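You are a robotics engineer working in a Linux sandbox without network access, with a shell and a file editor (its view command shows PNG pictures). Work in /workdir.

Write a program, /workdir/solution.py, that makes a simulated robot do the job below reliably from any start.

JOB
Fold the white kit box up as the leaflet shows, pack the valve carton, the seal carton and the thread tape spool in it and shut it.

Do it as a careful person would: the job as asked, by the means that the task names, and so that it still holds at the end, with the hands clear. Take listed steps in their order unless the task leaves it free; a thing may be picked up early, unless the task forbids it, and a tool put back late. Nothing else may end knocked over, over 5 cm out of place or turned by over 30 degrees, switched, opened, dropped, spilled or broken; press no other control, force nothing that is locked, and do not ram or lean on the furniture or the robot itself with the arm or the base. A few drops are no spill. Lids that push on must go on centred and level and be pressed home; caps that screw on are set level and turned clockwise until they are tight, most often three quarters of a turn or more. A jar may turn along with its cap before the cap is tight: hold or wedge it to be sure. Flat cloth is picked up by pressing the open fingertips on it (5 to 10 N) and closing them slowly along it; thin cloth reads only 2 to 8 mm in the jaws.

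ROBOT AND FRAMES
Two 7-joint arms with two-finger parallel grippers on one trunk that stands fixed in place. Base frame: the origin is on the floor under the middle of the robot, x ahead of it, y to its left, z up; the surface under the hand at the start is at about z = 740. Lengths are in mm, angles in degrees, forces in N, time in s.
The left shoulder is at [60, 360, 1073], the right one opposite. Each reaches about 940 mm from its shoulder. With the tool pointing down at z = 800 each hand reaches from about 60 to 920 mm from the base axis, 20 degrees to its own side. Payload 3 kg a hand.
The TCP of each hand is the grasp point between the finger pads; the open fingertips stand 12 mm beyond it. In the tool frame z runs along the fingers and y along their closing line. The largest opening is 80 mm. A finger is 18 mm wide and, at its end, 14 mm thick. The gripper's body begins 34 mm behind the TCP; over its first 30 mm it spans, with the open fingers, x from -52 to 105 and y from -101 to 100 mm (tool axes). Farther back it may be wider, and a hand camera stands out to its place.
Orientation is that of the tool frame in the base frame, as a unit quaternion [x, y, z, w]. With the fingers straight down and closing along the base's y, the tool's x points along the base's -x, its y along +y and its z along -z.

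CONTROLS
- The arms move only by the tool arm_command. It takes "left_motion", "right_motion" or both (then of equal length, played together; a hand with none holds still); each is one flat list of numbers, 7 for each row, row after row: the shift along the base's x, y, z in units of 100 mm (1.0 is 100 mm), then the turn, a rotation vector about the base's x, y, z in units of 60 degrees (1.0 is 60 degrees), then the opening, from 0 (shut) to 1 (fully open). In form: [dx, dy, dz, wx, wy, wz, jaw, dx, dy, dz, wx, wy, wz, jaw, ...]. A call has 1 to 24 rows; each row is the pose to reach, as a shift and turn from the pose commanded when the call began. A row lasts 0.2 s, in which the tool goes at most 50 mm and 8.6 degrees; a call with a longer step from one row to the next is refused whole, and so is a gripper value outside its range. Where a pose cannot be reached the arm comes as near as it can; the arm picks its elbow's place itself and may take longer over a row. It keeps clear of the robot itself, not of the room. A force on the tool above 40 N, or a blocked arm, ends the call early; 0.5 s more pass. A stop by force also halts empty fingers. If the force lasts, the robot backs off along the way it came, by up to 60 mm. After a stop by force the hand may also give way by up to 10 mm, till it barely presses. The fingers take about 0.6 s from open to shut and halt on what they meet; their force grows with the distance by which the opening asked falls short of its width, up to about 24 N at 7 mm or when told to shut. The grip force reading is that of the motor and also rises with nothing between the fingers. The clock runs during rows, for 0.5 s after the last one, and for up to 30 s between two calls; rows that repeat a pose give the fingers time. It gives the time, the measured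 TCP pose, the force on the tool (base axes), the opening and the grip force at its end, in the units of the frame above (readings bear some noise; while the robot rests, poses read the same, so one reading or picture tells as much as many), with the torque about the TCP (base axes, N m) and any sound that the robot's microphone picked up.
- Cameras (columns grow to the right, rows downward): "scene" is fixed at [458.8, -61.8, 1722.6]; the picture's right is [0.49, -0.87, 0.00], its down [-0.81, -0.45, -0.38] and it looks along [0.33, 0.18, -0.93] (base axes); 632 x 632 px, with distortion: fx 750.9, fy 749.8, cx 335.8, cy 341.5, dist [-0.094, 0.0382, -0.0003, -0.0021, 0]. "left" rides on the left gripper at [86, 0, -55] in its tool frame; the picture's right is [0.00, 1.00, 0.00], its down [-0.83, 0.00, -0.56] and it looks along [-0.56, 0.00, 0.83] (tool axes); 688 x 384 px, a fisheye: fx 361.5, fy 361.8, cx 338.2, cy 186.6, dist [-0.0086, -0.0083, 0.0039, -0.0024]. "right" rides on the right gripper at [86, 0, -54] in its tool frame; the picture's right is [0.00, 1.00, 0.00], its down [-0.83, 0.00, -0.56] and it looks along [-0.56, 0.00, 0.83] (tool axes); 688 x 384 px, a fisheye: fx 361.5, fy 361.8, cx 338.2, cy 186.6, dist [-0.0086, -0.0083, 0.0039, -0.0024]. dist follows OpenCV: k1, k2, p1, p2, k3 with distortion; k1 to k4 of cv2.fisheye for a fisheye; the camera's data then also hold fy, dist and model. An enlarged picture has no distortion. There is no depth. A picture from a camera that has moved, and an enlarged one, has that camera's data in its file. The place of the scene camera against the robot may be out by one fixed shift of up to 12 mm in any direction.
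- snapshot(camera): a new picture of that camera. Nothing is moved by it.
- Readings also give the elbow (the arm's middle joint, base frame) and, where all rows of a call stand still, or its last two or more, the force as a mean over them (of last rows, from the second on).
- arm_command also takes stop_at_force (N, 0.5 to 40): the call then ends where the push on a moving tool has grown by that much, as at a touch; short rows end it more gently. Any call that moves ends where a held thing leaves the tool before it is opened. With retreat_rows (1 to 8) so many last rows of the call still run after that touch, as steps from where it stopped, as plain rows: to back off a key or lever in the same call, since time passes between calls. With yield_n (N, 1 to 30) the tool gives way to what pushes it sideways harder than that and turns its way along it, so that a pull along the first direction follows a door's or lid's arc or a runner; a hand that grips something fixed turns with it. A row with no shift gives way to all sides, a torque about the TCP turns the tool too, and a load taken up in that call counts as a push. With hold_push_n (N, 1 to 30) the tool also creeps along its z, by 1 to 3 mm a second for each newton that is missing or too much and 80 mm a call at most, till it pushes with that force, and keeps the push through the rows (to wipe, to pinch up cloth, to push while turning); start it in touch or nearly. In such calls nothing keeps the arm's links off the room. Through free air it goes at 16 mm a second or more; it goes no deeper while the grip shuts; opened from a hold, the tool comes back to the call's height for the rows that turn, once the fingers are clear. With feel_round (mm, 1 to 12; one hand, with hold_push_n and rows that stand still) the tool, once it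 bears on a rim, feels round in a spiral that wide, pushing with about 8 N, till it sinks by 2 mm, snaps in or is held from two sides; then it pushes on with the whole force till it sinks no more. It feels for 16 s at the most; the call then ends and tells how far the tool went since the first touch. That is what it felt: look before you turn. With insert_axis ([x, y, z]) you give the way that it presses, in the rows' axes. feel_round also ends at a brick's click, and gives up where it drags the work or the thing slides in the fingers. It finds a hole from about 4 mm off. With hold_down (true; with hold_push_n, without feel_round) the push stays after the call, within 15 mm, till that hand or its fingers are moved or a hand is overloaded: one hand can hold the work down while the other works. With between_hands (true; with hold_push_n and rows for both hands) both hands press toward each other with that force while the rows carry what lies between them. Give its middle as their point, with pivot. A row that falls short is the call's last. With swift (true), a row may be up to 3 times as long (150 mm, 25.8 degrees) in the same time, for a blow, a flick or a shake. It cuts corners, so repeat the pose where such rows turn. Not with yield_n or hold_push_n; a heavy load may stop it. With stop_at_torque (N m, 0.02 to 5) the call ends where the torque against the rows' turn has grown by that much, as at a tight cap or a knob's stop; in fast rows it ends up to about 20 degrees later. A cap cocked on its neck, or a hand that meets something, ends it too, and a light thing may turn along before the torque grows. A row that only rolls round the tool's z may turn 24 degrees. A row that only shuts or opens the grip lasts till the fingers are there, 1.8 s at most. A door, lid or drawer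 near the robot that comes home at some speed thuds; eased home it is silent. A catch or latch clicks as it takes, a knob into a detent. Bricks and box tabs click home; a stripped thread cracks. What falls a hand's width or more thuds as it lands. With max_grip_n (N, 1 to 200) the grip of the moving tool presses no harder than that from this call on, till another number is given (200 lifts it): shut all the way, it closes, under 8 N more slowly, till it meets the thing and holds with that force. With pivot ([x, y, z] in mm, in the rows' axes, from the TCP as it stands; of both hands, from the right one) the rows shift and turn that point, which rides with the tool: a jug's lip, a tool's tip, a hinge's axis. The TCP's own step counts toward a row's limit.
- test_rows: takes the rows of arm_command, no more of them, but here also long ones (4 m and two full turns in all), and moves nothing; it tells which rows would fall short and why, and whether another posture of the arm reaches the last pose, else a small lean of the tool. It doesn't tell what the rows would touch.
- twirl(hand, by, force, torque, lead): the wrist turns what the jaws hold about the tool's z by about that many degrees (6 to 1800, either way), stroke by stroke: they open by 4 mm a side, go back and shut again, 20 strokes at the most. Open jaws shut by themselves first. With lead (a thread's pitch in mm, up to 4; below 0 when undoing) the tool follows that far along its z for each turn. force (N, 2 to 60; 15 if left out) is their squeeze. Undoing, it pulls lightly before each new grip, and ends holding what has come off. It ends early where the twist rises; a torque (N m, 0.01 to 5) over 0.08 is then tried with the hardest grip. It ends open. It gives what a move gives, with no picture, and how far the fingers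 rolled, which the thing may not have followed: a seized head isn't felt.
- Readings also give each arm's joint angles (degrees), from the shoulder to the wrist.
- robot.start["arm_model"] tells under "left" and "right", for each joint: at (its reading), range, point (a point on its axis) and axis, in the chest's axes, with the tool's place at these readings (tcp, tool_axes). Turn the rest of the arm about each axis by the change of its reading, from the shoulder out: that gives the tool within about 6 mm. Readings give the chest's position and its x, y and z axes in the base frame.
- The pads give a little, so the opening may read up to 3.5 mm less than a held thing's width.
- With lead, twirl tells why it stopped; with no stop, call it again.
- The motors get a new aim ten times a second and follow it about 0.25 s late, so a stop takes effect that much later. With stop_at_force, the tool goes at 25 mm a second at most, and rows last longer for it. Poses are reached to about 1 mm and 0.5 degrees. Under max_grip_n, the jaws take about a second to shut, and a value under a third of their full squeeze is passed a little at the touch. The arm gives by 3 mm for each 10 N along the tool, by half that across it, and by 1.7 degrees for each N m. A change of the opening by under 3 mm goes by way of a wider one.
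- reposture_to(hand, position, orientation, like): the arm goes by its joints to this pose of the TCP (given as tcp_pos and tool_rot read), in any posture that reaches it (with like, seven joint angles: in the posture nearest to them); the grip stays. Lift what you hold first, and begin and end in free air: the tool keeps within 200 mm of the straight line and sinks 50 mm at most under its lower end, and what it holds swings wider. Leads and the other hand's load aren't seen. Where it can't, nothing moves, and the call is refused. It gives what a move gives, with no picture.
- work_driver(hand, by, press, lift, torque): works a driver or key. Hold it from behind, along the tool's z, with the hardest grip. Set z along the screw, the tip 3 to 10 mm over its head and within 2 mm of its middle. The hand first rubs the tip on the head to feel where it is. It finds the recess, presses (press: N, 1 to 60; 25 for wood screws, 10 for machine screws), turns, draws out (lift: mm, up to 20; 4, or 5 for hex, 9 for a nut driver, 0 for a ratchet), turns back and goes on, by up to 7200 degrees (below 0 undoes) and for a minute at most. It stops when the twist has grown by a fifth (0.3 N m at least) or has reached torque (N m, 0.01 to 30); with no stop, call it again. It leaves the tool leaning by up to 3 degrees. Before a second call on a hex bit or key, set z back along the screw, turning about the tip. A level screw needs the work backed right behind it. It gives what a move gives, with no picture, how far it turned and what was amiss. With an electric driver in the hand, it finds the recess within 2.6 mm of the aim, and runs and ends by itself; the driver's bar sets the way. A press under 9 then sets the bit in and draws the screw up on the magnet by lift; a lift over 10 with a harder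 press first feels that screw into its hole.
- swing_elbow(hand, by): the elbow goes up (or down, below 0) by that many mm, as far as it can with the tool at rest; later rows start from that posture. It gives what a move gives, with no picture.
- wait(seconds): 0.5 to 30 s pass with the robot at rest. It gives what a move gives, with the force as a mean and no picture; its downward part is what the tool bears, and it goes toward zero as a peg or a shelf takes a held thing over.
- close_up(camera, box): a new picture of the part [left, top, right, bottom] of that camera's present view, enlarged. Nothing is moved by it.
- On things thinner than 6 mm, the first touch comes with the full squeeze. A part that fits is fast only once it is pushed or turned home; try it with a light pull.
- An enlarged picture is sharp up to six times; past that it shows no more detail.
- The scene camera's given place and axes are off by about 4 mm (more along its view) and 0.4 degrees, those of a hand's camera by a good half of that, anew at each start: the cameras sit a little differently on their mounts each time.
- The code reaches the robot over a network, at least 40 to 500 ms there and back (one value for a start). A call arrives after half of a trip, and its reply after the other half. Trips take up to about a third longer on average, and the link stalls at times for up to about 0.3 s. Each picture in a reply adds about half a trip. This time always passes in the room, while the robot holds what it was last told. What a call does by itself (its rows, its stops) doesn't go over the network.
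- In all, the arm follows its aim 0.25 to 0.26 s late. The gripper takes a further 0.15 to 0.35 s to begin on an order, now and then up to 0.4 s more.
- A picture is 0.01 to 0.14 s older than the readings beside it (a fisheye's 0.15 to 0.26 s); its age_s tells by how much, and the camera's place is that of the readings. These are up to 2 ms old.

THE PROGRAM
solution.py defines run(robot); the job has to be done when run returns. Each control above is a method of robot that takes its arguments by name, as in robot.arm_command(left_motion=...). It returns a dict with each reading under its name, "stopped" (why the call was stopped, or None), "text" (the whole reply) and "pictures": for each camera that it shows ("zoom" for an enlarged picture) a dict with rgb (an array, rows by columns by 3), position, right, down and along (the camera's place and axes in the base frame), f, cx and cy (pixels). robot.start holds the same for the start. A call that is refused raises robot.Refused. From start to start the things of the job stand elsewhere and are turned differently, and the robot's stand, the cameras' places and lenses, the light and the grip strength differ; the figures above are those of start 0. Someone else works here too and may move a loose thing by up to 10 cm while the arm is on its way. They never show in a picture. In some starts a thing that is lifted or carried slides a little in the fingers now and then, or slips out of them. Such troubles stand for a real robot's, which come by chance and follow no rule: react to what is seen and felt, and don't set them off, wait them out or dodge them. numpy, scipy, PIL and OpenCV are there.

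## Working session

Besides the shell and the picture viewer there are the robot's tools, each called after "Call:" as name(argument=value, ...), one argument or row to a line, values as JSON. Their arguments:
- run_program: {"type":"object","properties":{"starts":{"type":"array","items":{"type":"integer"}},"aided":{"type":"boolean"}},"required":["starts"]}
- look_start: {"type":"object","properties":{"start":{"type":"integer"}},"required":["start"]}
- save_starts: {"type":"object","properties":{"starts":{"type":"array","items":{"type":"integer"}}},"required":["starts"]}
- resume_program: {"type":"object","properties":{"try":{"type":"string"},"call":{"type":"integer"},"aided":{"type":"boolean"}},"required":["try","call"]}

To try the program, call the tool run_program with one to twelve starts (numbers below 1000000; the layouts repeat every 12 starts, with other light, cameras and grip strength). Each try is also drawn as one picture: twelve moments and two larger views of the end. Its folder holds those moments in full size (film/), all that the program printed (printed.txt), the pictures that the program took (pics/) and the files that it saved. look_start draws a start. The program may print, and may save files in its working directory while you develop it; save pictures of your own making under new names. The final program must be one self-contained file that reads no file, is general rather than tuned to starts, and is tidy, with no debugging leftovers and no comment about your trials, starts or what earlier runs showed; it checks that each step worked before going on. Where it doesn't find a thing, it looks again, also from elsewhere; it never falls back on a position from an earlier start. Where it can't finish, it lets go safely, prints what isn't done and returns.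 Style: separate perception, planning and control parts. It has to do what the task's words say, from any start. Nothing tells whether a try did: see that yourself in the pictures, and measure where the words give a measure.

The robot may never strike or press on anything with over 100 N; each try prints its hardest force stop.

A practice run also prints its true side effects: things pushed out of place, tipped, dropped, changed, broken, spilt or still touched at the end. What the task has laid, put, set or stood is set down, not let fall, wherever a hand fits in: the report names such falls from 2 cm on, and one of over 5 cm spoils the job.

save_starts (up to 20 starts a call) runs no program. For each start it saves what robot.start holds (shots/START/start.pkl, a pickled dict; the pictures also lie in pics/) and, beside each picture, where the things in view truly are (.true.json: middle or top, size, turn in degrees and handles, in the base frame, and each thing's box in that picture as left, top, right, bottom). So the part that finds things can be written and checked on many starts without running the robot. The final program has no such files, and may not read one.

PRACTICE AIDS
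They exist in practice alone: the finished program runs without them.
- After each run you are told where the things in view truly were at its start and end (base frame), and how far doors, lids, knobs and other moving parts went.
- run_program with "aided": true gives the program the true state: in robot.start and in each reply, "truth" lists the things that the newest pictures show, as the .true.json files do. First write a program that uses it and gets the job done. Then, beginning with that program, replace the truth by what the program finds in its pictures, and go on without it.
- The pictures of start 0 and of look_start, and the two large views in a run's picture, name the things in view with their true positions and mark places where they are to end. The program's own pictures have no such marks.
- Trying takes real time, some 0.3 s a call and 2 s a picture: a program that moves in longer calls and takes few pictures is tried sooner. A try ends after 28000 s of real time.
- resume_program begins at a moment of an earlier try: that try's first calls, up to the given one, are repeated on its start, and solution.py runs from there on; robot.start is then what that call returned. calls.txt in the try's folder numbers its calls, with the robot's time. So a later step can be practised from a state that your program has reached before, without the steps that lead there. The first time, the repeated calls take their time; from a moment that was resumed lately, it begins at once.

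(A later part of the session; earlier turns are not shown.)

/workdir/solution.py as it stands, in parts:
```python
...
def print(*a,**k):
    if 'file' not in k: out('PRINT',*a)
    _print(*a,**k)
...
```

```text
truly, at the start (base frame, mm): white kit box middle [658.0, 163.0, 741.0], turned -1.0 degrees; valve carton middle [820.0, -192.0, 750.0], turned -110.0 degrees; white kit box inside top [658.0, 164.0, 743.0], turned -1.0 degrees; seal carton middle [819.0, -68.0, 750.0], turned -98.0 degrees; thread tape spool middle [716.0, -223.0, 749.0], turned -52.0 degrees; white kit box back wall middle [661.0, 281.0, 741.0], turned to -0.0 degrees (shut 90.0, open 0.0); white kit box left side middle [545.0, 166.0, 741.0], turned to -0.0 degrees (shut 90.0, open 0.0); white kit box left back ear middle [548.0, 283.0, 741.0], turned to 0.0 degrees (shut 90.0, open 0.0); white kit box right side middle [771.0, 160.0, 741.0], turned to -0.0 degrees (shut 90.0, open 0.0); white kit box front wall middle [655.0, 44.0, 741.0], turned to -0.0 degrees (shut 90.0, open 0.0); white kit box right back ear middle [774.0, 277.0, 741.0], turned to 0.0 degrees (shut 90.0, open 0.0); white kit box left front ear middle [542.0, 48.0, 741.0], turned to -0.0 degrees (shut 90.0, open 0.0); white kit box lid middle [664.0, 394.0, 741.0], turned to -0.0 degrees (shut 90.0, open 0.0); white kit box wall top middle [654.0, 14.0, 741.0], turned to 0.0 degrees (shut 90.0, open 0.0); white kit box left lid wing middle [561.0, 400.0, 741.0], turned to 0.0 degrees (shut 90.0, open 0.0); white kit box right front ear middle [768.0, 42.0, 741.0], turned to -0.0 degrees (shut 90.0, open 0.0)
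truly, at the end (base frame, mm): white kit box wall top middle [645.0, -10.0, 795.0], turned to 81.1 degrees (shut 90.0, open 0.0); white kit box front wall middle [645.0, -13.0, 768.0], turned to 89.5 degrees (shut 90.0, open 0.0); white kit box inner wall middle [645.0, -6.0, 769.0], turned to 98.1 degrees (shut 90.0, open 0.0); white kit box lid flap middle [645.0, -2.0, 768.0], turned to 88.2 degrees (shut 90.0, open 0.0); white kit box back wall middle [644.0, 170.0, 768.0], turned to 89.6 degrees (shut 90.0, open 0.0); white kit box lid middle [644.0, 84.0, 792.0], turned to 92.0 degrees (shut 90.0, open 0.0); white kit box left lid wing middle [562.0, 80.0, 771.0], turned to 88.0 degrees (shut 90.0, open 0.0); white kit box left side middle [558.0, 78.0, 768.0], turned to 89.8 degrees (shut 90.0, open 0.0); white kit box right side middle [731.0, 79.0, 768.0], turned to 89.7 degrees (shut 90.0, open 0.0)
truly, parts that move: white kit box back wall turns from 90 (shut) to 0 (open) degrees: -0 at the start, -0.3 to 90.5 on the way, 89.6 at the end; white kit box left side turns from 90 (shut) to 0 (open) degrees: -0 at the start, -1.4 to 150.7 on the way, 89.8 at the end; white kit box left back ear turns from 90 (shut) to 0 (open) degrees: 0 at the start, -38.4 to 147.6 on the way, 89.6 at the end; white kit box right side turns from 90 (shut) to 0 (open) degrees: -0 at the start, -0 to 149.7 on the way, 89.7 at the end; white kit box front wall turns from 90 (shut) to 0 (open) degrees: -0 at the start, -0 to 90.5 on the way, 89.5 at the end; white kit box right back ear turns from 90 (shut) to 0 (open) degrees: 0 at the start, -33.9 to 147.9 on the way, 90 at the end; white kit box left front ear turns from 90 (shut) to 0 (open) degrees: -0 at the start, -37.9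 to 148 on the way, 89.6 at the end; white kit box lid turns from 90 (shut) to 0 (open) degrees: -0 at the start, -1.7 to 92 on the way, 92 at the end
Setback in the step 'pack the valve carton': stopped in row 3 (right hand): the held thing left the tool; the commanded pose is now the measured one

start 139: the program ran to its end; ended at 991 s after 429 calls; force stops 0; side effects: none; picture: runs/061_start139/film.png
truly, at the start (base frame, mm): white kit box middle [685.0, 105.0, 741.0], turned -13.0 degrees; valve carton middle [827.0, -122.0, 750.0], turned -108.0 degrees; white kit box inside top [686.0, 106.0, 743.0], turned -13.0 degrees; seal carton middle [709.0, -171.0, 750.0], turned -104.0 degrees; thread tape spool middle [586.0, -158.0, 749.0], turned -82.0 degrees; white kit box left back ear middle [602.0, 245.0, 741.0], turned to 0.0 degrees (shut 90.0, open 0.0); white kit box back wall middle [712.0, 220.0, 741.0], turned to 0.0 degrees (shut 90.0, open 0.0); white kit box left lid wing middle [638.0, 356.0, 741.0], turned to 0.0 degrees (shut 90.0, open 0.0); white kit box left side middle [575.0, 130.0, 741.0], turned to -0.0 degrees (shut 90.0, open 0.0); white kit box lid middle [737.0, 330.0, 741.0], turned to -0.0 degrees (shut 90.0, open 0.0); white kit box right back ear middle [822.0, 194.0, 741.0], turned to 0.0 degrees (shut 90.0, open 0.0); white kit box inner wall middle [645.0, -68.0, 741.0], turned to 0.0 degrees (shut 90.0, open 0.0); white kit box right lid wing middle [838.0, 310.0, 741.0], turned to 0.0 degrees (shut 90.0, open 0.0); white kit box lid flap middle [762.0, 435.0, 741.0], turned to -0.0 degrees (shut 90.0, open 0.0); white kit box wall top middle [652.0, -40.0, 741.0], turned to 0.0 degrees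 (shut 90.0, open 0.0); white kit box right side middle [796.0, 79.0, 741.0], turned to -0.0 degrees (shut 90.0, open 0.0)
truly, at the end (base frame, mm): white kit box wall top middle [646.0, -12.0, 795.0], turned to 80.8 degrees (shut 90.0, open 0.0); white kit box front wall middle [646.0, -15.0, 768.0], turned to 89.5 degrees (shut 90.0, open 0.0); white kit box inner wall middle [646.0, -8.0, 769.0], turned to 98.3 degrees (shut 90.0, open 0.0); white kit box lid flap middle [646.0, -4.0, 768.0], turned to 87.2 degrees (shut 90.0, open 0.0); white kit box back wall middle [645.0, 169.0, 768.0], turned to 88.5 degrees (shut 90.0, open 0.0); white kit box lid middle [645.0, 83.0, 792.0], turned to 92.8 degrees (shut 90.0, open 0.0); white kit box left lid wing middle [563.0, 80.0, 772.0], turned to 88.1 degrees (shut 90.0, open 0.0); white kit box left side middle [559.0, 76.0, 768.0], turned to 89.9 degrees (shut 90.0, open 0.0); white kit box right side middle [732.0, 77.0, 768.0], turned to 89.6 degrees (shut 90.0, open 0.0)
truly, parts that move: white kit box left back ear turns from 90 (shut) to 0 (open) degrees: 0 at the start, -35.9 to 148 on the way, 89.5 at the end; white kit box back wall turns from 90 (shut) to 0 (open) degrees: 0 at the start, -0.3 to 90.4 on the way, 88.5 at the end; white kit box left lid wing turns from 90 (shut) to 0 (open) degrees: 0 at the start, 0 to 104.9 on the way, 88.1 at the end; white kit box left side turns from 90 (shut) to 0 (open) degrees: -0 at the start, -1.6 to 150.2 on the way, 89.9 at the end; white kit box lid turns from 90 (shut) to 0 (open) degrees: -0 at the start, -2.1 to 92.8 on the way, 92.8 at the end; white kit box right back ear turns from 90 (shut) to 0 (open) degrees: 0 at the start, -33.8 to 148 on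 the way, 89.5 at the end; white kit box inner wall turns from 90 (shut) to 0 (open) degrees: 0 at the start, 0 to 109.9 on the way, 98.3 at the end; white kit box right lid wing turns from 90 (shut) to 0 (open) degrees: 0 at the start, 0 to 99.4 on the way, 88 at the end

start 140: the program ran to its end; ended at 956 s after 424 calls; force stops 0; side effects: none; picture: runs/061_start140/film.png
truly, at the start (base frame, mm): white kit box middle [708.0, 140.0, 741.0], turned 11.0 degrees; valve carton middle [864.0, -170.0, 750.0], turned -48.0 degrees; white kit box inside top [708.0, 141.0, 743.0], turned 11.0 degrees; seal carton middle [749.0, -130.0, 750.0], turned -95.0 degrees; thread tape spool middle [638.0, -171.0, 749.0], turned -71.0 degrees; white kit box left side middle [597.0, 118.0, 741.0], turned to -0.0 degrees (shut 90.0, open 0.0); white kit box left back ear middle [574.0, 233.0, 741.0], turned to 0.0 degrees (shut 90.0, open 0.0); white kit box left front ear middle [620.0, 3.0, 741.0], turned to -0.0 degrees (shut 90.0, open 0.0); white kit box back wall middle [685.0, 256.0, 741.0], turned to 0.0 degrees (shut 90.0, open 0.0); white kit box left lid wing middle [562.0, 350.0, 741.0], turned to 0.0 degrees (shut 90.0, open 0.0); white kit box front wall middle [731.0, 24.0, 741.0], turned to -0.0 degrees (shut 90.0, open 0.0); white kit box lid middle [663.0, 367.0, 741.0], turned to -0.0 degrees (shut 90.0, open 0.0); white kit box wall top middle [736.0, -6.0, 741.0], turned to 0.0 degrees (shut 90.0, open 0.0); white kit box inner wall middle [742.0, -35.0, 741.0], turned to 0.0 degrees (shut 90.0, open 0.0); white kit box right side middle [819.0, 162.0, 741.0], turned to -0.0 degrees (shut 90.0, open 0.0); white kit box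 right back ear middle [796.0, 277.0, 741.0], turned to 0.0 degrees (shut 90.0, open 0.0)
truly, at the end (base frame, mm): white kit box wall top middle [644.0, -11.0, 795.0], turned to 79.7 degrees (shut 90.0, open 0.0); white kit box front wall middle [644.0, -14.0, 768.0], turned to 89.6 degrees (shut 90.0, open 0.0); white kit box inner wall middle [644.0, -7.0, 770.0], turned to 99.4 degrees (shut 90.0, open 0.0); white kit box lid flap middle [644.0, -3.0, 768.0], turned to 86.9 degrees (shut 90.0, open 0.0); white kit box back wall middle [642.0, 170.0, 768.0], turned to 88.3 degrees (shut 90.0, open 0.0); white kit box lid middle [643.0, 84.0, 792.0], turned to 93.0 degrees (shut 90.0, open 0.0); white kit box left lid wing middle [560.0, 80.0, 772.0], turned to 88.0 degrees (shut 90.0, open 0.0); white kit box left side middle [556.0, 77.0, 768.0], turned to 89.8 degrees (shut 90.0, open 0.0); white kit box right lid wing middle [725.0, 82.0, 772.0], turned to 88.0 degrees (shut 90.0, open 0.0); white kit box right side middle [729.0, 79.0, 768.0], turned to 89.5 degrees (shut 90.0, open 0.0)
truly, parts that move: white kit box left side turns from 90 (shut) to 0 (open) degrees: -0 at the start, -1.3 to 150 on the way, 89.8 at the end; white kit box left back ear turns from 90 (shut) to 0 (open) degrees: 0 at the start, -35.4 to 148.3 on the way, 89.5 at the end; white kit box left front ear turns from 90 (shut) to 0 (open) degrees: -0 at the start, -35 to 147.9 on the way, 89.6 at the end; white kit box back wall turns from 90 (shut) to 0 (open) degrees: 0 at the start, -0.5 to 90.5 on the way, 88.3 at the end; white kit box left lid wing turns from 90 (shut) to 0 (open) degrees: 0 at the start, 0 to 104.6 on the way, 88 at the end; white kit box front wall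 turns from 90 (shut) to 0 (open) degrees: -0 at the start, -0 to 90.5 on the way, 89.6 at the end; white kit box lid turns from 90 (shut) to 0 (open) degrees: -0 at the start, -2.8 to 93 on the way, 93 at the end; white kit box wall top turns from 90 (shut) to 0 (open) degrees: 0 at the start, 0 to 90.1 on the way, 79.7 at the end

start 141: the program ran to its end; ended at 964 s after 436 calls; force stops 0; side effects: none; picture: runs/061_start141/film.png
truly, at the start (base frame, mm): white kit box middle [689.0, 156.0, 741.0], turned -22.0 degrees; valve carton middle [889.0, -163.0, 750.0], turned -94.0 degrees; white kit box inside top [690.0, 157.0, 743.0], turned -22.0 degrees; seal carton middle [772.0, -101.0, 750.0], turned -93.0 degrees; thread tape spool middle [599.0, -141.0, 749.0], turned -82.0 degrees; white kit box left side middle [584.0, 198.0, 741.0], turned to -0.0 degrees (shut 90.0, open 0.0); white kit box left back ear middle [628.0, 307.0, 741.0], turned to 0.0 degrees (shut 90.0, open 0.0); white kit box left front ear middle [541.0, 89.0, 741.0], turned to -0.0 degrees (shut 90.0, open 0.0); white kit box back wall middle [733.0, 266.0, 741.0], turned to -0.0 degrees (shut 90.0, open 0.0); white kit box left lid wing middle [681.0, 412.0, 741.0], turned to 0.0 degrees (shut 90.0, open 0.0); white kit box front wall middle [645.0, 46.0, 741.0], turned to -0.0 degrees (shut 90.0, open 0.0); white kit box wall top middle [634.0, 18.0, 741.0], turned to 0.0 degrees (shut 90.0, open 0.0); white kit box inner wall middle [623.0, -9.0, 741.0], turned to 0.0 degrees (shut 90.0, open 0.0); white kit box lid middle [775.0, 371.0, 741.0], turned to -0.0 degrees (shut 90.0, open 0.0); white kit box right side middle [794.0, 114.0, 741.0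], turned to -0.0 degrees (shut 90.0, open 0.0); white kit box right back ear middle [838.0, 223.0, 741.0], turned to 0.0 degrees (shut 90.0, open 0.0)
truly, at the end (base frame, mm): white kit box wall top middle [643.0, -17.0, 795.0], turned to 80.5 degrees (shut 90.0, open 0.0); white kit box front wall middle [643.0, -20.0, 768.0], turned to 89.5 degrees (shut 90.0, open 0.0); white kit box inner wall middle [643.0, -13.0, 769.0], turned to 98.6 degrees (shut 90.0, open 0.0); white kit box lid flap middle [643.0, -9.0, 770.0], turned to 87.4 degrees (shut 90.0, open 0.0); white kit box back wall middle [642.0, 164.0, 768.0], turned to 88.4 degrees (shut 90.0, open 0.0); white kit box lid middle [643.0, 78.0, 793.0], turned to 92.6 degrees (shut 90.0, open 0.0); white kit box left lid wing middle [560.0, 74.0, 772.0], turned to 88.1 degrees (shut 90.0, open 0.0); white kit box left side middle [556.0, 71.0, 768.0], turned to 90.0 degrees (shut 90.0, open 0.0); white kit box right side middle [729.0, 72.0, 768.0], turned to 89.8 degrees (shut 90.0, open 0.0)
truly, parts that move: white kit box left side turns from 90 (shut) to 0 (open) degrees: -0 at the start, -2.4 to 150.5 on the way, 90 at the end; white kit box left back ear turns from 90 (shut) to 0 (open) degrees: 0 at the start, -37.3 to 149.2 on the way, 89.5 at the end; white kit box left front ear turns from 90 (shut) to 0 (open) degrees: -0 at the start, -36.9 to 147.8 on the way, 89.6 at the end; white kit box back wall turns from 90 (shut) to 0 (open) degrees: -0 at the start, -0.6 to 90.3 on the way, 88.4 at the end; white kit box left lid wing turns from 90 (shut) to 0 (open) degrees: 0 at the start, 0 to 99.3 on the way, 88.1 at the end; white kit box front wall turns from 90 (shut) to 0 (open) degrees: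 -0 at the start, -0 to 90.5 on the way, 89.5 at the end; white kit box wall top turns from 90 (shut) to 0 (open) degrees: 0 at the start, 0 to 97.2 on the way, 80.5 at the end; white kit box inner wall turns from 90 (shut) to 0 (open) degrees: 0 at the start, 0 to 110.3 on the way, 98.6 at the end

start 142: the program ran to its end; ended at 897 s after 403 calls; force stops 0; side effects: none; picture: runs/061_start142/film.png
truly, at the start (base frame, mm): white kit box middle [676.0, 114.0, 741.0], turned 12.0 degrees; valve carton middle [818.0, -225.0, 750.0], turned -99.0 degrees; white kit box inside top [676.0, 116.0, 743.0], turned 12.0 degrees; seal carton middle [722.0, -188.0, 750.0], turned -96.0 degrees; thread tape spool middle [639.0, -159.0, 749.0], turned -63.0 degrees; white kit box back wall middle [653.0, 230.0, 741.0], turned to 0.0 degrees (shut 90.0, open 0.0); white kit box left side middle [565.0, 92.0, 741.0], turned to -0.0 degrees (shut 90.0, open 0.0); white kit box left back ear middle [542.0, 207.0, 741.0], turned to 0.0 degrees (shut 90.0, open 0.0); white kit box right side middle [787.0, 137.0, 741.0], turned to -0.0 degrees (shut 90.0, open 0.0); white kit box right back ear middle [763.0, 252.0, 741.0], turned to 0.0 degrees (shut 90.0, open 0.0); white kit box front wall middle [700.0, -2.0, 741.0], turned to -0.0 degrees (shut 90.0, open 0.0); white kit box lid middle [630.0, 341.0, 741.0], turned to -0.0 degrees (shut 90.0, open 0.0); white kit box left front ear middle [589.0, -24.0, 741.0], turned to -0.0 degrees (shut 90.0, open 0.0); white kit box left lid wing middle [529.0, 324.0, 741.0], turned to 0.0 degrees (shut 90.0, open 0.0); white kit box wall top middle [706.0, -31.0, 741.0], turned to 0.0 degrees (shut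 90.0, open 0.0); white kit box right front ear middle [810.0, 22.0, 741.0], turned to -0.0 degrees (shut 90.0, open 0.0)
truly, at the end (base frame, mm): white kit box wall top middle [644.0, -15.0, 795.0], turned to 81.1 degrees (shut 90.0, open 0.0); white kit box front wall middle [644.0, -19.0, 768.0], turned to 89.5 degrees (shut 90.0, open 0.0); white kit box inner wall middle [644.0, -12.0, 769.0], turned to 98.1 degrees (shut 90.0, open 0.0); white kit box lid flap middle [644.0, -7.0, 767.0], turned to 86.6 degrees (shut 90.0, open 0.0); white kit box back wall middle [643.0, 166.0, 768.0], turned to 88.4 degrees (shut 90.0, open 0.0); white kit box lid middle [643.0, 80.0, 792.0], turned to 93.2 degrees (shut 90.0, open 0.0); white kit box left lid wing middle [561.0, 76.0, 771.0], turned to 88.0 degrees (shut 90.0, open 0.0); white kit box left side middle [557.0, 73.0, 768.0], turned to 89.8 degrees (shut 90.0, open 0.0); white kit box right side middle [730.0, 74.0, 768.0], turned to 89.7 degrees (shut 90.0, open 0.0)
truly, parts that move: white kit box back wall turns from 90 (shut) to 0 (open) degrees: 0 at the start, -0.4 to 90.5 on the way, 88.4 at the end; white kit box left side turns from 90 (shut) to 0 (open) degrees: -0 at the start, -1.6 to 150.4 on the way, 89.8 at the end; white kit box left back ear turns from 90 (shut) to 0 (open) degrees: 0 at the start, -36.8 to 148 on the way, 89.5 at the end; white kit box right side turns from 90 (shut) to 0 (open) degrees: -0 at the start, -0 to 148.9 on the way, 89.7 at the end; white kit box right back ear turns from 90 (shut) to 0 (open) degrees: 0 at the start, -30.8 to 147.8 on the way, 89.5 at the end; white kit box front wall turns from 90 (shut) to 0 (open) degrees: -0 at the start, -0 to 90.5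 on the way, 89.5 at the end; white kit box lid turns from 90 (shut) to 0 (open) degrees: -0 at the start, -1.7 to 93.2 on the way, 93.2 at the end; white kit box left front ear turns from 90 (shut) to 0 (open) degrees: -0 at the start, -36.4 to 147.5 on the way, 89.6 at the end

start 143: the program ran to its end; ended at 1015 s after 439 calls; force stops 0; side effects: none; picture: runs/061_start143/film.png
truly, at the start (base frame, mm): white kit box middle [722.0, 134.0, 741.0], turned -10.0 degrees; valve carton middle [878.0, -155.0, 750.0], turned -96.0 degrees; white kit box inside top [722.0, 135.0, 743.0], turned -10.0 degrees; seal carton middle [763.0, -187.0, 750.0], turned -88.0 degrees; thread tape spool middle [615.0, -186.0, 749.0], turned -95.0 degrees; white kit box left side middle [610.0, 154.0, 741.0], turned to -0.0 degrees (shut 90.0, open 0.0); white kit box left back ear middle [632.0, 270.0, 741.0], turned to 0.0 degrees (shut 90.0, open 0.0); white kit box left front ear middle [589.0, 38.0, 741.0], turned to -0.0 degrees (shut 90.0, open 0.0); white kit box back wall middle [743.0, 250.0, 741.0], turned to 0.0 degrees (shut 90.0, open 0.0); white kit box front wall middle [700.0, 17.0, 741.0], turned to -0.0 degrees (shut 90.0, open 0.0); white kit box left lid wing middle [663.0, 383.0, 741.0], turned to 0.0 degrees (shut 90.0, open 0.0); white kit box wall top middle [695.0, -12.0, 741.0], turned to 0.0 degrees (shut 90.0, open 0.0); white kit box inner wall middle [689.0, -41.0, 741.0], turned to 0.0 degrees (shut 90.0, open 0.0); white kit box lid middle [763.0, 361.0, 741.0], turned to -0.0 degrees (shut 90.0, open 0.0); white kit box right side middle [833.0, 113.0, 741.0], turned to -0.0 degrees (shut 90.0, open 0.0);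 white kit box right back ear middle [854.0, 229.0, 741.0], turned to 0.0 degrees (shut 90.0, open 0.0)
truly, at the end (base frame, mm): white kit box middle [644.0, 76.0, 741.0], turned 0.0 degrees; white kit box wall top middle [644.0, -13.0, 795.0], turned to 80.1 degrees (shut 90.0, open 0.0); white kit box front wall middle [644.0, -16.0, 768.0], turned to 89.6 degrees (shut 90.0, open 0.0); white kit box inner wall middle [644.0, -9.0, 770.0], turned to 99.1 degrees (shut 90.0, open 0.0); white kit box lid flap middle [644.0, -5.0, 769.0], turned to 88.1 degrees (shut 90.0, open 0.0); white kit box back wall middle [644.0, 168.0, 768.0], turned to 89.2 degrees (shut 90.0, open 0.0); white kit box lid middle [644.0, 82.0, 793.0], turned to 92.0 degrees (shut 90.0, open 0.0); white kit box left lid wing middle [561.0, 78.0, 772.0], turned to 88.0 degrees (shut 90.0, open 0.0); white kit box left side middle [557.0, 76.0, 768.0], turned to 89.8 degrees (shut 90.0, open 0.0); white kit box right side middle [731.0, 76.0, 768.0], turned to 89.6 degrees (shut 90.0, open 0.0)
truly, parts that move: white kit box left side turns from 90 (shut) to 0 (open) degrees: -0 at the start, -2.1 to 151.9 on the way, 89.8 at the end; white kit box left back ear turns from 90 (shut) to 0 (open) degrees: 0 at the start, -42.7 to 147.6 on the way, 89.6 at the end; white kit box left front ear turns from 90 (shut) to 0 (open) degrees: -0 at the start, -42.3 to 148 on the way, 89.6 at the end; white kit box back wall turns from 90 (shut) to 0 (open) degrees: 0 at the start, -0.4 to 90.5 on the way, 89.2 at the end; white kit box front wall turns from 90 (shut) to 0 (open) degrees: -0 at the start, -0 to 90.5 on the way, 89.6 at the end; white kit box left lid wing turns from 90 (shut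) to 0 (open) degrees: 0 at the start, 0 to 101.1 on the way, 88 at the end; white kit box wall top turns from 90 (shut) to 0 (open) degrees: 0 at the start, 0 to 93.5 on the way, 80.1 at the end; white kit box inner wall turns from 90 (shut) to 0 (open) degrees: 0 at the start, 0 to 111.7 on the way, 99.1 at the end
```

```bash
cd /workdir && ./S 61 | cut -c1-200; for s in 132 133 136 138; do echo "#### $s"; ./L 61 @$s s=15-15 | grep -B3 -A4 "left the tool" | cut -c1-220 | head -24; done
```

```text
061_start132 last 20 tries {0: 3, 15: 2} click [7, 7] err 1.4 sup 0.88 F (22, 3) yaw18 2.9 26 27 88/89 85 85 27 85 85 32 48 49 69 66
   15 PRINT Setback in the step 'pack the valve carton': stopped in row 3 (right hand): the held thing left the tool; the commanded pose is now the measured one
061_start133 last 20 tries {0: 2, 8: 1, 15: 2} click [8, 8] err 1.6 sup 0.83 F (22, 3) yaw18 3.9 25 27 88/89 85 85 28 84 86 32 47 49 70 64
   15 PRINT Setback in the step 'pack the valve carton': stopped in row 2 (right hand): the held thing left the tool; the commanded pose is now the measured one
061_start134 last 20 tries {0: 3, 8: 1} click [8, 8] err 1.1 sup 0.84 F (23, 3) yaw18 4.1 25 27 88/90 85 85 28 84 85 32 47 49 69 66
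061_start135 last 20 tries {0: 3} click [7, 7] err 1.1 sup 0.84 F (21, 3) yaw18 2.2 26 27 88/89 86 85 27 84 84 33 49 48 68 65
061_start136 last 20 tries {0: 3, 15: 3} click [7, 7] err 1.0 sup 0.88 F (20, 3) yaw18 4.3 28 27 89/89 86 85 29 85 85 33 48 50 69 66
   15 PRINT Setback in the step 'pack the valve carton': stopped in row 3 (right hand): the held thing left the tool; the commanded pose is now the measured one
   15 PRINT Setback in the step 'pack the valve carton': stopped in row 9 (right hand): the held thing left the tool; the commanded pose is now the measured one
061_start137 last 20 tries {0: 2, 8: 1} click [8, 8] err 1.5 sup 0.85 F (22, 3) yaw18 2.3 25 27 88/90 85 84 28 84 84 32 47 49 68 65
061_start138 last 20 tries {0: 2, 15: 2} click [7, 7] err 1.3 sup 0.85 F (21, 3) yaw18 4.6 26 27 88/89 85 86 27 85 85 33 51 48 69 64
   15 PRINT Setback in the step 'pack the valve carton': stopped in row 3 (right hand): the held thing left the tool; the commanded pose is now the measured one
061_start139 last 20 tries {0: 3, 8: 1} click [8, 8] err 1.0 sup 0.9 F (20, 3) yaw18 3.9 26 28 88/89 86 86 28 85 85 33 47 49 69 65
061_start140 last 20 tries {0: 2, 8: 1} click [8, 8] err 1.7 sup 0.83 F (20, 3) yaw18 4.4 26 27 88/89 87 87 28 85 85 33 51 49 69 63
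061_start141 last 20 tries {0: 3, 8: 1} click [8, 8] err 1.2 sup 0.82 F (20, 3) yaw18 2.6 26 26 88/89 85 86 28 84 85 32 48 49 68 65
061_start142 last 20 tries {0: 2} click [7, 7] err 1.2 sup 0.82 F (20, 3) yaw18 2.5 25 27 88/89 85 85 28 83 85 32 46 49 68 67
061_start143 last 20 tries {0: 3, 8: 1} click [8, 8] err 1.1 sup 0.87 F (21, 3) yaw18 3.8 26 28 88/90 85 85 28 85 85 33 46 49 69 62
#### 132
  pack:4 #311 |l g77.6 |r |
  pack:6 #312 |l g77.6 |r g44.2 | valve 827,-89,750 y-49 t0
  carry:4 #313 |l g77.6 |r g38.6 | valve 831,-89,750 y-50 t0
  carry:5 #314 |l g77.6 |r g14.6 |  STOP row 3 (right hand): the held thing left the tool; the commanded pose is now the
PRINT Setback in the step 'pack the valve carton': stopped in row 3 (right hand): the held thing left the tool; the commanded pose is now the measured one
  complete:8 #315 |l g77.6 |r |
  complete:8 #316 |l g77.6 |r |
  views:2 #317 |l g77.6 |r |
look 576.3,148.5 3.3  sup 0.97  ERR 0.1,1.0,0.2 WT-7 IW+6
#### 133
  pack:4 #311 |l |r | seal  760,-113,750 y-106 t0 BW=28
  pack:6 #312 |l |r g43.9 | valve 832,-112,751 y-79 t0
  carry:4 #313 |l |r g40.4 | valve 836,-113,750 y-79 t0
  carry:5 #314 |l |r F-0.8,1.1,1.5 g24.4 |  STOP row 2 (right hand): the held thing left the tool; the commanded pose is now the
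PRINT Setback in the step 'pack the valve carton': stopped in row 2 (right hand): the held thing left the tool; the commanded pose is now the measured one
look 575.3,137.4 3.9  sup 0.95  ERR 0.2,1.3,0.1 WT-5
  sight valve 838.8,-111.8 y101 m4 w44
  sight valve 835.8,-113.2 y101 m2 w44
  pack:6 #331 |l |r g44.0 |
#### 136
  sight valve 851.9,-210.7 y105 m4 w44
  sight valve 851.1,-209.6 y105 m1 w44
  pack:6 #299 |l |r g43.8 |
  carry:4 #300 |l |r g19.2 | valve 851,-210,750 y-73 t0  STOP row 3 (right hand): the held thing left the tool; the commanded pose is now the
PRINT Setback in the step 'pack the valve carton': stopped in row 3 (right hand): the held thing left the tool; the commanded pose is now the measured one
look 574.9,145.8 3.4  sup 0.94  ERR -0.8,-0.1,0.0 WT+8
  sight valve 853.2,-209.5 y106 m4 w44
  sight valve 852.3,-208.7 y107 m2 w44
  pack:6 #317 |l |r g44.2 | valve 853,-209,751 y-73 t0
  carry:4 #318 |l |r g44.2 | valve 852,-210,788 y-73 t0
  carry:5 #319 |l e-4.2,0.2,0.5 |r g14.3 | valve 836,-179,750 y-80 t0  STOP row 9 (right hand): the held thing left the tool; the commanded pose is now the
PRINT Setback in the step 'pack the valve carton': stopped in row 9 (right hand): the held thing left the tool; the commanded pose is now the measured one
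  views:2 #322 |l e-4.3,-3.1,0.9 |r e-0.4,-4.0,1.1 |
look 575.4,146.0 3.4  sup 0.93  ERR -0.3,0.1,0.1 WT+8
  stand_aside:1 #326 |l e-4.1,-2.2,1.4 |r e-0.0,-4.3,1.1 |
  find:3 #327 |l e-3.9,-2.7,1.4 |r |
#### 138
  sight valve 819.3,-191.5 y71 m1 w44
  pack:6 #289 |l |r g43.3 |
  carry:4 #290 |l |r g43.8 | valve 819,-193,750 y-108 t0
  carry:5 #291 |l |r g6.7 |  STOP row 3 (right hand): the held thing left the tool; the commanded pose is now the
PRINT Setback in the step 'pack the valve carton': stopped in row 3 (right hand): the held thing left the tool; the commanded pose is now the measured one
  views:2 #294 |l e4.1,1.0,1.8 |r |
look 576.7,147.8 3.5  sup 0.95  ERR -0.5,0.5,0.1
  sight valve 820.9,-192.5 y72 m4 w44
  sight valve 818.8,-191.7 y73 m2 w44
```

```bash
cd /workdir && grep -l "left the tool" runs/*/log.txt | while read f; do echo $f $(grep -c "left the tool" $f) $(grep "PRINT.*left the tool" $f | cut -c1-70 | tr '\n' ';'); done | tail -40 | cut -c1-200; grep -n "slip" runs/*/printed.txt | head; ./L 61 @132 s=15-15 | cut -c1-170 | head -50
```

```text
runs/053_start3/log.txt 1
runs/053_start7/log.txt 1
runs/054_start10/log.txt 2
runs/054_start11/log.txt 1
runs/054_start12/log.txt 3 PRINT Setback in the step 'pack the seal carton': stopped in row 3 (ri;
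runs/054_start6/log.txt 2
runs/057_start125/log.txt 1
runs/057_start126/log.txt 1
runs/057_start128/log.txt 1
runs/058_start120/log.txt 1
runs/058_start126/log.txt 1
runs/061_start132/log.txt 4 PRINT Setback in the step 'pack the valve carton': stopped in row 3 (r;
runs/061_start133/log.txt 3 PRINT Setback in the step 'pack the valve carton': stopped in row 2 (r;
runs/061_start136/log.txt 5 PRINT Setback in the step 'pack the valve carton': stopped in row 3 (r;PRINT Setback in the step 'pack the valve carton': stopped in row 9 (r;
runs/061_start137/log.txt 1
runs/061_start138/log.txt 2 PRINT Setback in the step 'pack the valve carton': stopped in row 3 (r;
runs/061_start139/log.txt 2
runs/061_start143/log.txt 1
18:15
# 061_start132
== 15 pack the valve carton #288
  stand_aside:1 #291 |l g77.6 |r |
  find:3 #292 |l g77.6 |r |
  sight valve 880.3,-71.6 y130 m2 w44
  hold:1 #295 |l g77.6 |r |
  hold:1 #296 |l g77.6 |r |
  hold:1 #297 |l g77.6 |r |
  hold:1 #298 |l g77.6 |r |
  hold:2 #299 |l g77.6 |r F-0.2,0.1,3.1 |
  reach_over:8 #300 |l g77.6 |r F1.1,-0.7,4.2 | valve 829,-88,750 y-49 t0
  reach_over:9 #301 |l g77.6 |r |
  find:3 #302 |l g77.6 |r |
  find:3 #303 |l g77.6 |r |
  sight valve 830.4,-88.5 y131 m2 w44
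  reach_over:12 #306 |l g77.6 |r |
  reach_over:12 #307 |l g77.6 |r |
  reach_over:12 #308 |l g77.6 |r |
  sight valve 828.7,-88.9 y131 m1 w44
  pack:4 #311 |l g77.6 |r |
  pack:6 #312 |l g77.6 |r g44.2 | valve 827,-89,750 y-49 t0
  carry:4 #313 |l g77.6 |r g38.6 | valve 831,-89,750 y-50 t0
  carry:5 #314 |l g77.6 |r g14.6 |  STOP row 3 (right hand): the held thing left the tool; the commanded pose is now the
PRINT Setback in the step 'pack the valve carton': stopped in row 3 (right hand): the held thing left the tool; the commanded pose is now the measured one
  complete:8 #315 |l g77.6 |r |
  complete:8 #316 |l g77.6 |r |
  views:2 #317 |l g77.6 |r |
look 576.3,148.5 3.3  sup 0.97  ERR 0.1,1.0,0.2 WT-7 IW+6
  stand_aside:1 #321 |l g77.6 |r |
  find:3 #322 |l g77.6 |r F1.9,0.8,-0.1 |
  sight valve 833.9,-88.8 y130 m1 w44
  reach_over:12 #325 |l g77.6 |r |
  reach_over:12 #326 |l g77.6 |r |
  reach_over:12 #327 |l g77.6 |r |
  sight valve 831.7,-89.1 y130 m2 w44
  pack:4 #330 |l g77.6 |r |
  pack:6 #331 |l g77.6 |r g44.8 |
  carry:4 #332 |l g77.6 |r g44.8 | valve 831,-91,788 y-50 t0
  carry:5 #333 |l g77.6 |r g44.8 | valve 571,198,819 y-177 t9
  held -0.5,-0.0,-0.0
  carry:16 #336 |l g77.6 |r g44.8 |
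  carry:17 #337 |l g77.6 |r g44.5 | valve 573,196,756 y-178 t7  STOP row 14 (right hand): the force on the tool changed by as much as was asked; the
  pack:14 #338 |l g77.6 |r | valve 573,196,753 y-178 t0
  pack:15 #339 |l g77.6 |r |
  views:2 #340 |l e3.8,3.1,-1.1 g77.6 |r |
look 576.5,148.5 3.3  sup 0.97 v@1,46 ERR 0.4,1.1,0.2 WT-7 IW+6
```

```bash
cd /workdir && cat dev/hook.py; ls runs/061_start132 runs/061_start132/pics | head -30; sed -n 308,318p runs/061_start132/calls.txt | cut -c1-300
```

```text
# ---- dev hooks
import json,pickle,os,time as _time
np.set_printoptions(precision=1,suppress=True,linewidth=200)
TN={'near side':'left side','far side':'right side','near front ear':'left front ear','far front ear':'right front ear','near back ear':'left back ear','far back ear':'right back ear','front wall':'front wall','wall top':'wall top','inner wall':'inner wall','back wall':'back wall','lid':'lid','near wing':'left lid wing','far wing':'right lid wing','flap':'lid flap'}
SN=dict(zip(TN,'LS RS LFE RFE LBE RBE FW WT IW BW LID LW RW FL'.split()))
ANG={}; PREV={}; LASTT={}
def out(*a):
    with open('log.txt','a') as f: print(*a,file=f)
def truth(r):
    T={t['name']:t for t in r.get('truth') or []}; k='white kit box '
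    LASTT.update(T); ANG.update({n:T[k+t]['now'] for n,t in TN.items() if k+t in T}); return T
def true_box(r):
    T=truth(r); a=[]; w=[]; k='white kit box '
    if 'white kit box' in T: a.append((0,0)); w.append(T['white kit box']['centre'][:2])
    if k+'back wall' not in T and k+'lid' in T and k+'front wall' in T:
        d=np.subtract(T[k+'lid']['pivot'],T[k+'front wall']['pivot']); ANG['back wall']=np.degrees(np.arctan2(d[2],np.hypot(*d[:2])-183))
    for n,t in TN.items():
        if k+t in T: a.append(folded_point(n,ANG,[*PANELS[n].hinge,1.5])[:2]); w.append(T[k+t]['pivot'][:2])
    if len(a)<3: return None
    a=np.array(a,float); w=np.array(w,float); a0=a-a.mean(0); w0=w-w.mean(0)
    yaw=np.degrees(np.arctan2((a0[:,0]*w0[:,1]-a0[:,1]*w0[:,0]).sum(),(a0*w0).sum()))
    return Box(w.mean(0)-rot(Z,yaw)[:2,:2]@a.mean(0),yaw,ANG)
def fv(v): return ','.join('%.1f'%x for x in v)
def changes(r):
    T=truth(r); s=''
    for n in ['white kit box']+[i.name for i in ITEMS]:
        b=T.get(n)
        if b:
            v=np.array([*b['centre'],b['yaw'],b['tilt']])
            if n not in PREV or np.abs(PREV[n]-v).max()>1: s+='%s %d,%d,%d y%d t%d '%(n[:5],*v); PREV[n]=v
    for n,a in ANG.items():
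        if abs(PREV.get(n,0)-a)>=1.5: s+=f"{SN[n]}={a:.0f} "; PREV[n]=a
    return s
_command=Arms.command
def command(self,rows,options):
    import inspect
    try: return _command(self,rows,options)
    finally:
        r=self.reading; fr=[f for f in inspect.stack(0) if isinstance(f.frame.f_locals.get('self'),Job)]
        s=f"  {fr[0].function[:12]}:{fr[0].lineno-fr[0].frame.f_code.co_firstlineno} t{r['t']:.1f}" if fr else f"  t{r['t']:.1f}"
        for h in HANDS:
            m=self.pose(h); F=self.force(h); e=m.position-self.aim[h].position; s+=f" |{h[0]}"
            if np.linalg.norm(F)>2: s+=f" F{fv(F)}"
            if np.linalg.norm(e)>4: s+=f" e{fv(e)}"
            if abs(m.gap-self.aim[h].gap)>1: s+=f" g{m.gap:.1f}"
        s+=' | '+changes(r)
        for k,v in r.items():
            if 'out of reach' in k: s+=f' SHORT {k[:5]} {v[:110]}'
        if r.get('heard'): s+=f" HEARD {r['heard']}"
        if r['stopped']: s+=' STOP '+r['stopped'][11:90]
        out(s)
        with open('rec.jsonl','a') as f: print(json.dumps({'r':{k:v for k,v in r.items() if k not in ('text','pictures','arm_model')},'cmd':{h:[p.position.tolist(),p.axes.tolist(),p.gap] for h,p in self.aim.items()}},default=str),file=f)
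Arms.command=command
def bdump(b): return None if b is None else (b.centre[:2].tolist(),b.yaw,{k:float(v) for k,v in b.angles.items()})
def fdump(f): return None if f is None else (f.centre[:2].tolist(),f.yaw)
_complete=Job.complete
def complete(self,step):
    i=[s.name for s in self.steps()].index(step.name)
    if not FIRST<=i<=LAST: return
    out('==',i,step.name,'t%.1f'%self.arms.reading['t'])
    with open('state.jsonl','a') as f: print(json.dumps(dict(i=i,t=self.arms.reading['t'],box=bdump(self.box),edge=fdump(self.edge),ang=ANG,clicks=self.arms.clicks,packed={k.name:fdump(v.place) for k,v in self.packed.items()},mount={h:list(v) for h,v in self.eyes.mounts.items()},tint={h:v.tolist() for h,v in self.eyes.tints.items()},aim={h:[p.position.tolist(),p.axes.tolist(),p.gap] for h,p in self.arms.aim.items()})),file=f)
    _complete(self,step)
Job.complete=complete
_print=print
def print(*a,**k):
    if 'file' not in k: out('PRINT',*a)
    _print(*a,**k)
_jinit=Job.__init__
def jinit(self,robot): _jinit(self,robot); self.eyes.job=self
Job.__init__=jinit
_view=Eyes.view
def view(self,hand,pose):
    import inspect
    v=_view(self,hand,pose); job=self.job; r=job.arms.reading; p=v.picture
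    kind=[f.function for f in inspect.stack(0) if isinstance(f.frame.f_locals.get('self'),Job) and f.function not in('views','sight','<listcomp>')][0]
    with open('views.pkl','ab') as f: pickle.dump(dict(kind=kind,t=r['t'],hand=hand,pose=(pose.position,pose.axes,pose.gap),mount=self.mounts[hand],tint=self.tints[hand],true=bdump(true_box(r)),expected=bdump(job.box),last=bdump(job.last_seen),touched=sorted(job.touched),truth=truth(r),edge=fdump(job.edge),pic={**{k:v for k,v in p.items() if k!='rgb'},'png':cv2.imencode('.png',p['rgb'])[1]}),f)
    return v
Eyes.view=view
def report(self,word):
    b=self.box; t=true_box(self.arms.reading); e=''
    if t:
        d=t.local(b.centre); e='ERR %.1f,%.1f,%.1f '%(d[0],d[1],wrap(b.yaw-t.yaw))+' '.join('%s%+.0f'%(SN[n],b.angles[n]-t.angles[n]) for n in FOLDS if abs(b.angles[n]-t.angles[n])>4)
    out(word,fv(b.centre[:2]),'%.1f'%b.yaw,' '.join('%s=%.0f'%(SN[n],a) for n,a in b.angles.items() if abs(a-SHOWN.get(n,0))>3 or n in TOUCHED),'sup %.2f'%SUP[-1],' '.join('%s@%d,%d'%(i.name[0],*b.local(s.place.centre)[:2]) for i,s in self.packed.items()),e); SHOWN.update(b.angles)
SUP=[]; SHOWN={}; TOUCHED=set(); _support=BoxFit.support
def support(self,box): SUP.append(_support(self,box)); return SUP[-1]
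BoxFit.support=support
_look,_survey,_sight,_held=Job.look,Job.survey,Job.sight,held_offset
def look(self): TOUCHED.clear(); TOUCHED.update(self.touched); _look(self); report(self,'look')
def survey(self): _survey(self); report(self,'look survey edge %s %.1f'%(fv(self.edge.centre[:2]),self.edge.yaw))
def sight(self,item):
    s=_sight(self,item); out('  sight',item.name[:5],s and '%s y%.0f m%.0f w%d'%(fv(s.place.centre[:2]),s.place.yaw,s.misfit,s.item.width)); return s
def held_offset(*a):
    o=_held(*a); out('  held',fv(o),'BAD'*bool(np.linalg.norm(o)>8)); return o
Job.look,Job.survey,Job.sight=look,survey,sight
if STATE:
    _init=Job.__init__
    def init(self,robot):
        class R:
            def __getattr__(s,k): return getattr(robot,k)
        r=R(); r.start=robot.wait(seconds=.5); _init(self,r)
    def resume(self):
        S=STATE; self.box=self.last_seen=Box(*S['box']); self.edge=Frame(*S['edge']); ANG.update(S['ang']); self.arms.clicks=S.get('clicks',0); self.arms.aim={h:Pose(*v) for h,v in S['aim'].items()}
        self.packed={i:Sighting(i,Frame(*S['packed'][i.name]),0) for i in ITEMS if i.name in S['packed']}
        if S['mount']: self.eyes.mounts={h:np.array(v) for h,v in S['mount'].items()}; self.eyes.tints={h:np.array(v) for h,v in S['tint'].items()}
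    Job.__init__,Job.survey=init,resume
if 'RPC' in globals(): Arms.ROWS_PER_CALL=RPC
runs/061_start132:
calls.txt
film
film.png
log.txt
pics
printed.txt
rec.jsonl
solution.py
state.jsonl
views.pkl

runs/061_start132/pics:
000_left.json
000_left.png
000_right.json
000_right.png
000_scene.json
000_scene.png
003_left.json
003_left.png
004_right.json
004_right.png
010_left.json
010_left.png
011_right.json
011_right.png
027_left.json
027_left.png
028_right.json
308 695.8 s arm_command
309 697.0 s wait
310 697.1 s snapshot
311 700.3 s arm_command
312 702.6 s arm_command
313 703.8 s arm_command
314 704.9 s arm_command
315 706.7 s arm_command
316 709.5 s arm_command
317 714.5 s arm_command
318 715.7 s wait
```

```bash
cd /workdir && ./P - <<'E'
import glob,json,re,numpy as np
for d in sorted(glob.glob('runs/05[3-9]_*')+glob.glob('runs/06*')):
    try: L=open(d+'/log.txt').read().split('\n')
    except: continue
    o=[]
    for l in L:
        m=re.search(r'(valve|seal |threa) (\d+),(-?\d+),(7[6-9]\d|8\d\d) y(-?\d+) t(\d+)',l)
        if m and ('carry' in l or 'pack' in l): o.append(f"{m[1][0]}{m[4]}/{m[6]}")
        if 'left the tool' in l and 'PRINT' not in l: o.append('['+l.split()[0]+' '+l.split('STOP')[1][1:14]+']')
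    print(d[5:],' '.join(o))
E
./P - <<'E'
import json
for s,t0,t1 in ((136,0,0),):
    R=[json.loads(l) for l in open(f'/workdir/runs/061_start{s}/rec.jsonl')]
    for i,x in enumerate(R):
        r=x['r']
        if r['stopped'] and 'left the tool' in r['stopped'] and 'right' in r['stopped']:
            for y in R[i-2:i+1]:
                q=y['r']; print(q['t'],q['right_tcp_pos'],q['right_ft_force'],q['right_finger_gap'],q['right_grasp_force'],[ (t['centre'],t.get('size')) for t in q['truth'] if t['name'].startswith('valve')],q.get('heard'))
            print()
E
```

```text
053_start3 [lock_front:11 row 13 (right] v787/0 v823/7 s787/0 s821/0 t785/0 t819/0
053_start4 v787/0 v820/5 s786/0 s819/0 t785/0 t819/0
053_start7 [lock_front:11 row 13 (right] v788/0 v820/5 s785/0 s819/0 t786/0 t820/0
053_start9 v786/0 v819/9 s786/0 s818/0 t785/0 t819/0
054_start10 [lock_front:11 row 13 (right] v786/0 v820/0 s787/0 s819/0 t786/0 t819/0 [shut_lid:11 row 2 (right ]
054_start11 [lock_front:11 row 13 (right] v788/0 v819/8 s785/0 s817/0 t785/0 t818/0
054_start12 [lock_front:11 row 13 (right] v787/0 v819/8 [pack:10 row 3 (right ] s785/0 s819/0 t786/0 t818/0
054_start14 v788/0 v821/8 s787/0 s821/0 t785/0 t819/0
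054_start6 [lock_front:11 row 13 (right] [lock_front:11 row 1 (right ] v787/0 v821/0 s787/0 s821/7 t785/0 t818/0
054_start8 v787/0 v820/8 s787/0 s820/0 t785/0 t819/0
055_start8 
056_start11 v787/0 v822/8 s787/0 s820/0 t785/0 t817/0
057_start120 
057_start121 
057_start122 v786/0 v820/9 s787/0 s820/0 t785/0 t819/0 t819/1
057_start123 v787/0 v820/1 v821/1 s786/0 s820/0 s820/0 t786/0 t818/0
057_start124 v786/0 v818/6 v819/5 s788/0 s819/0 s820/0 t784/0 t820/0
057_start125 [lock_front:11 row 13 (right] v785/0 v815/2 v816/2 s785/0 s819/0 s818/0 t788/0 t821/0 t820/0
057_start126 [lock_front:11 row 13 (right] v787/0 v819/0 v820/0 s785/0 s817/7 t785/0 t821/0 t821/0
057_start127 v787/0 v820/6 v821/6 s786/0 s820/0 s820/0 t785/0 t818/0 t818/0
057_start128 [lock_front:11 row 13 (right] v787/0 v820/4 s786/0 s818/0 s819/0 t785/0 t818/0
057_start129 v788/0 v820/8 v820/8 s785/0 s820/0 t787/0 t820/0
057_start130 v787/0 v819/0 s786/0 s819/0 t785/0 t817/0
057_start131 v787/0 v819/9 v820/9 s787/0 s820/0 t786/0 t818/0 t818/0
058_start120 v786/0 v820/9 v819/9 s786/0 s819/0 t786/0 t818/0 [shut_lid:8 row 24 (right]
058_start121 v787/0 v820/8 s786/0 s820/0 s820/0 t786/0 t815/0 t815/0
058_start122 v787/0 v818/9 s786/0 s820/0 t786/0 t819/0 t819/0
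058_start126 [lock_front:11 row 13 (right] v787/0 v820/0 v820/0 s787/0 s820/8 s820/8 t784/0 t816/0
059_start126 
060_start126 
061_start132 [lock_front:11 row 13 (right] [lock_front:19 row 2 (right ] [carry:5 row 3 (right ] v788/0 v819/9 s787/0 s820/0 t784/0 t819/0
061_start133 [lock_front:11 row 13 (right] [carry:5 row 2 (right ] v785/0 v819/8 s787/0 s818/0 t784/0 t816/0 t817/0
061_start134 v787/0 v819/8 s786/0 s820/0 s820/0 t785/0 t819/0
061_start135 v788/0 v819/6 s788/0 s818/0 t785/0 t818/0
061_start136 [lock_front:11 row 13 (right] [carry:4 row 3 (right ] v788/0 [carry:5 row 9 (right ] v787/0 v819/4 s787/0 s822/0 s821/0 t785/0 t819/0
061_start137 [lock_front:11 row 13 (right] v787/0 v818/4 v819/4 s787/0 s819/0 s820/0 t786/0 t818/0
061_start138 [carry:5 row 3 (right ] v788/0 v820/1 s786/0 s818/5 s818/5 t785/0 t819/0 t819/0
061_start139 [lock_front:11 row 13 (right] v787/0 v820/5 v821/5 s785/0 s819/0 t785/0 t818/0 [shut_lid:8 row 3 (right ]
061_start140 v786/0 v819/8 s787/0 s821/0 t786/0 t818/0
061_start141 v786/0 v819/4 s784/0 s820/0 s820/0 t783/0 t817/0
061_start142 v787/0 v820/0 v820/0 s788/0 s820/0 s820/0 t785/0 t821/0 t820/0
061_start143 [lock_front:11 row 13 (right] v786/0 v820/9 v820/9 s787/0 s820/0 s819/0 t785/0 t818/0
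407.8 [586.2, 26.7, 837.6] [0.4, -1.1, -0.8] 59.2 0.1 [([850.0, -210.0, 750.0], [115.0, 44.0, 21.0])] None
413.5 [573.0, 91.0, 804.3] [0.2, -1.3, 2.0] 59.7 0.1 [([850.0, -210.0, 750.0], [115.0, 44.0, 21.0])] None
417.3 [577.2, 82.0, 769.6] [-0.7, 1.8, 0.1] 39.0 1.2 [([850.0, -210.0, 750.0], [115.0, 44.0, 21.0])] None

786.8 [848.8, -210.9, 760.5] [0.2, -0.4, 0.1] 59.7 0.0 [([850.0, -210.0, 750.0], [115.0, 44.0, 21.0])] None
789.4 [848.9, -210.9, 760.9] [0.6, 0.3, -0.5] 43.8 14.5 [([849.0, -210.0, 751.0], [115.0, 44.0, 21.0])] None
792.0 [849.0, -211.4, 795.9] [-0.3, 0.0, -0.2] 19.2 0.1 [([851.0, -210.0, 750.0], [115.0, 44.0, 21.0])] None

830.8 [851.3, -208.1, 760.7] [0.9, -0.2, -0.3] 44.2 13.6 [([853.0, -209.0, 751.0], [115.0, 44.0, 21.0])] None
832.4 [850.7, -208.8, 797.8] [-1.3, 0.2, -0.6] 44.2 14.0 [([852.0, -210.0, 788.0], [115.0, 44.0, 21.0])] None
835.2 [773.1, -89.7, 831.8] [-0.4, 1.2, 0.9] 14.3 0.1 [([836.0, -179.0, 750.0], [115.0, 44.0, 21.0])] None
```

```bash
cd /workdir && grep -h " held" runs/05[7-8]*/log.txt runs/061*/log.txt | awk '{print $2}' | tr ',' ' ' | awk '{a=sqrt($1*$1+$2*$2); if(a>2.5) printf "%s,%s  ",$1,$2} END{print NR}'; ./B run=61@136 step=15 last=15 GRIP_HEIGHT=3.0
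```

```text
3.0,-0.0  4.0,-0.0  3.0,-0.0  -3.5,-0.0  3.0,-0.0  3.0,0.2  5.0,0.3  2.5,0.1  2.5,0.2  4.0,0.2  3.5,0.2  2.5,0.2  101
resume 061_start136 286
```

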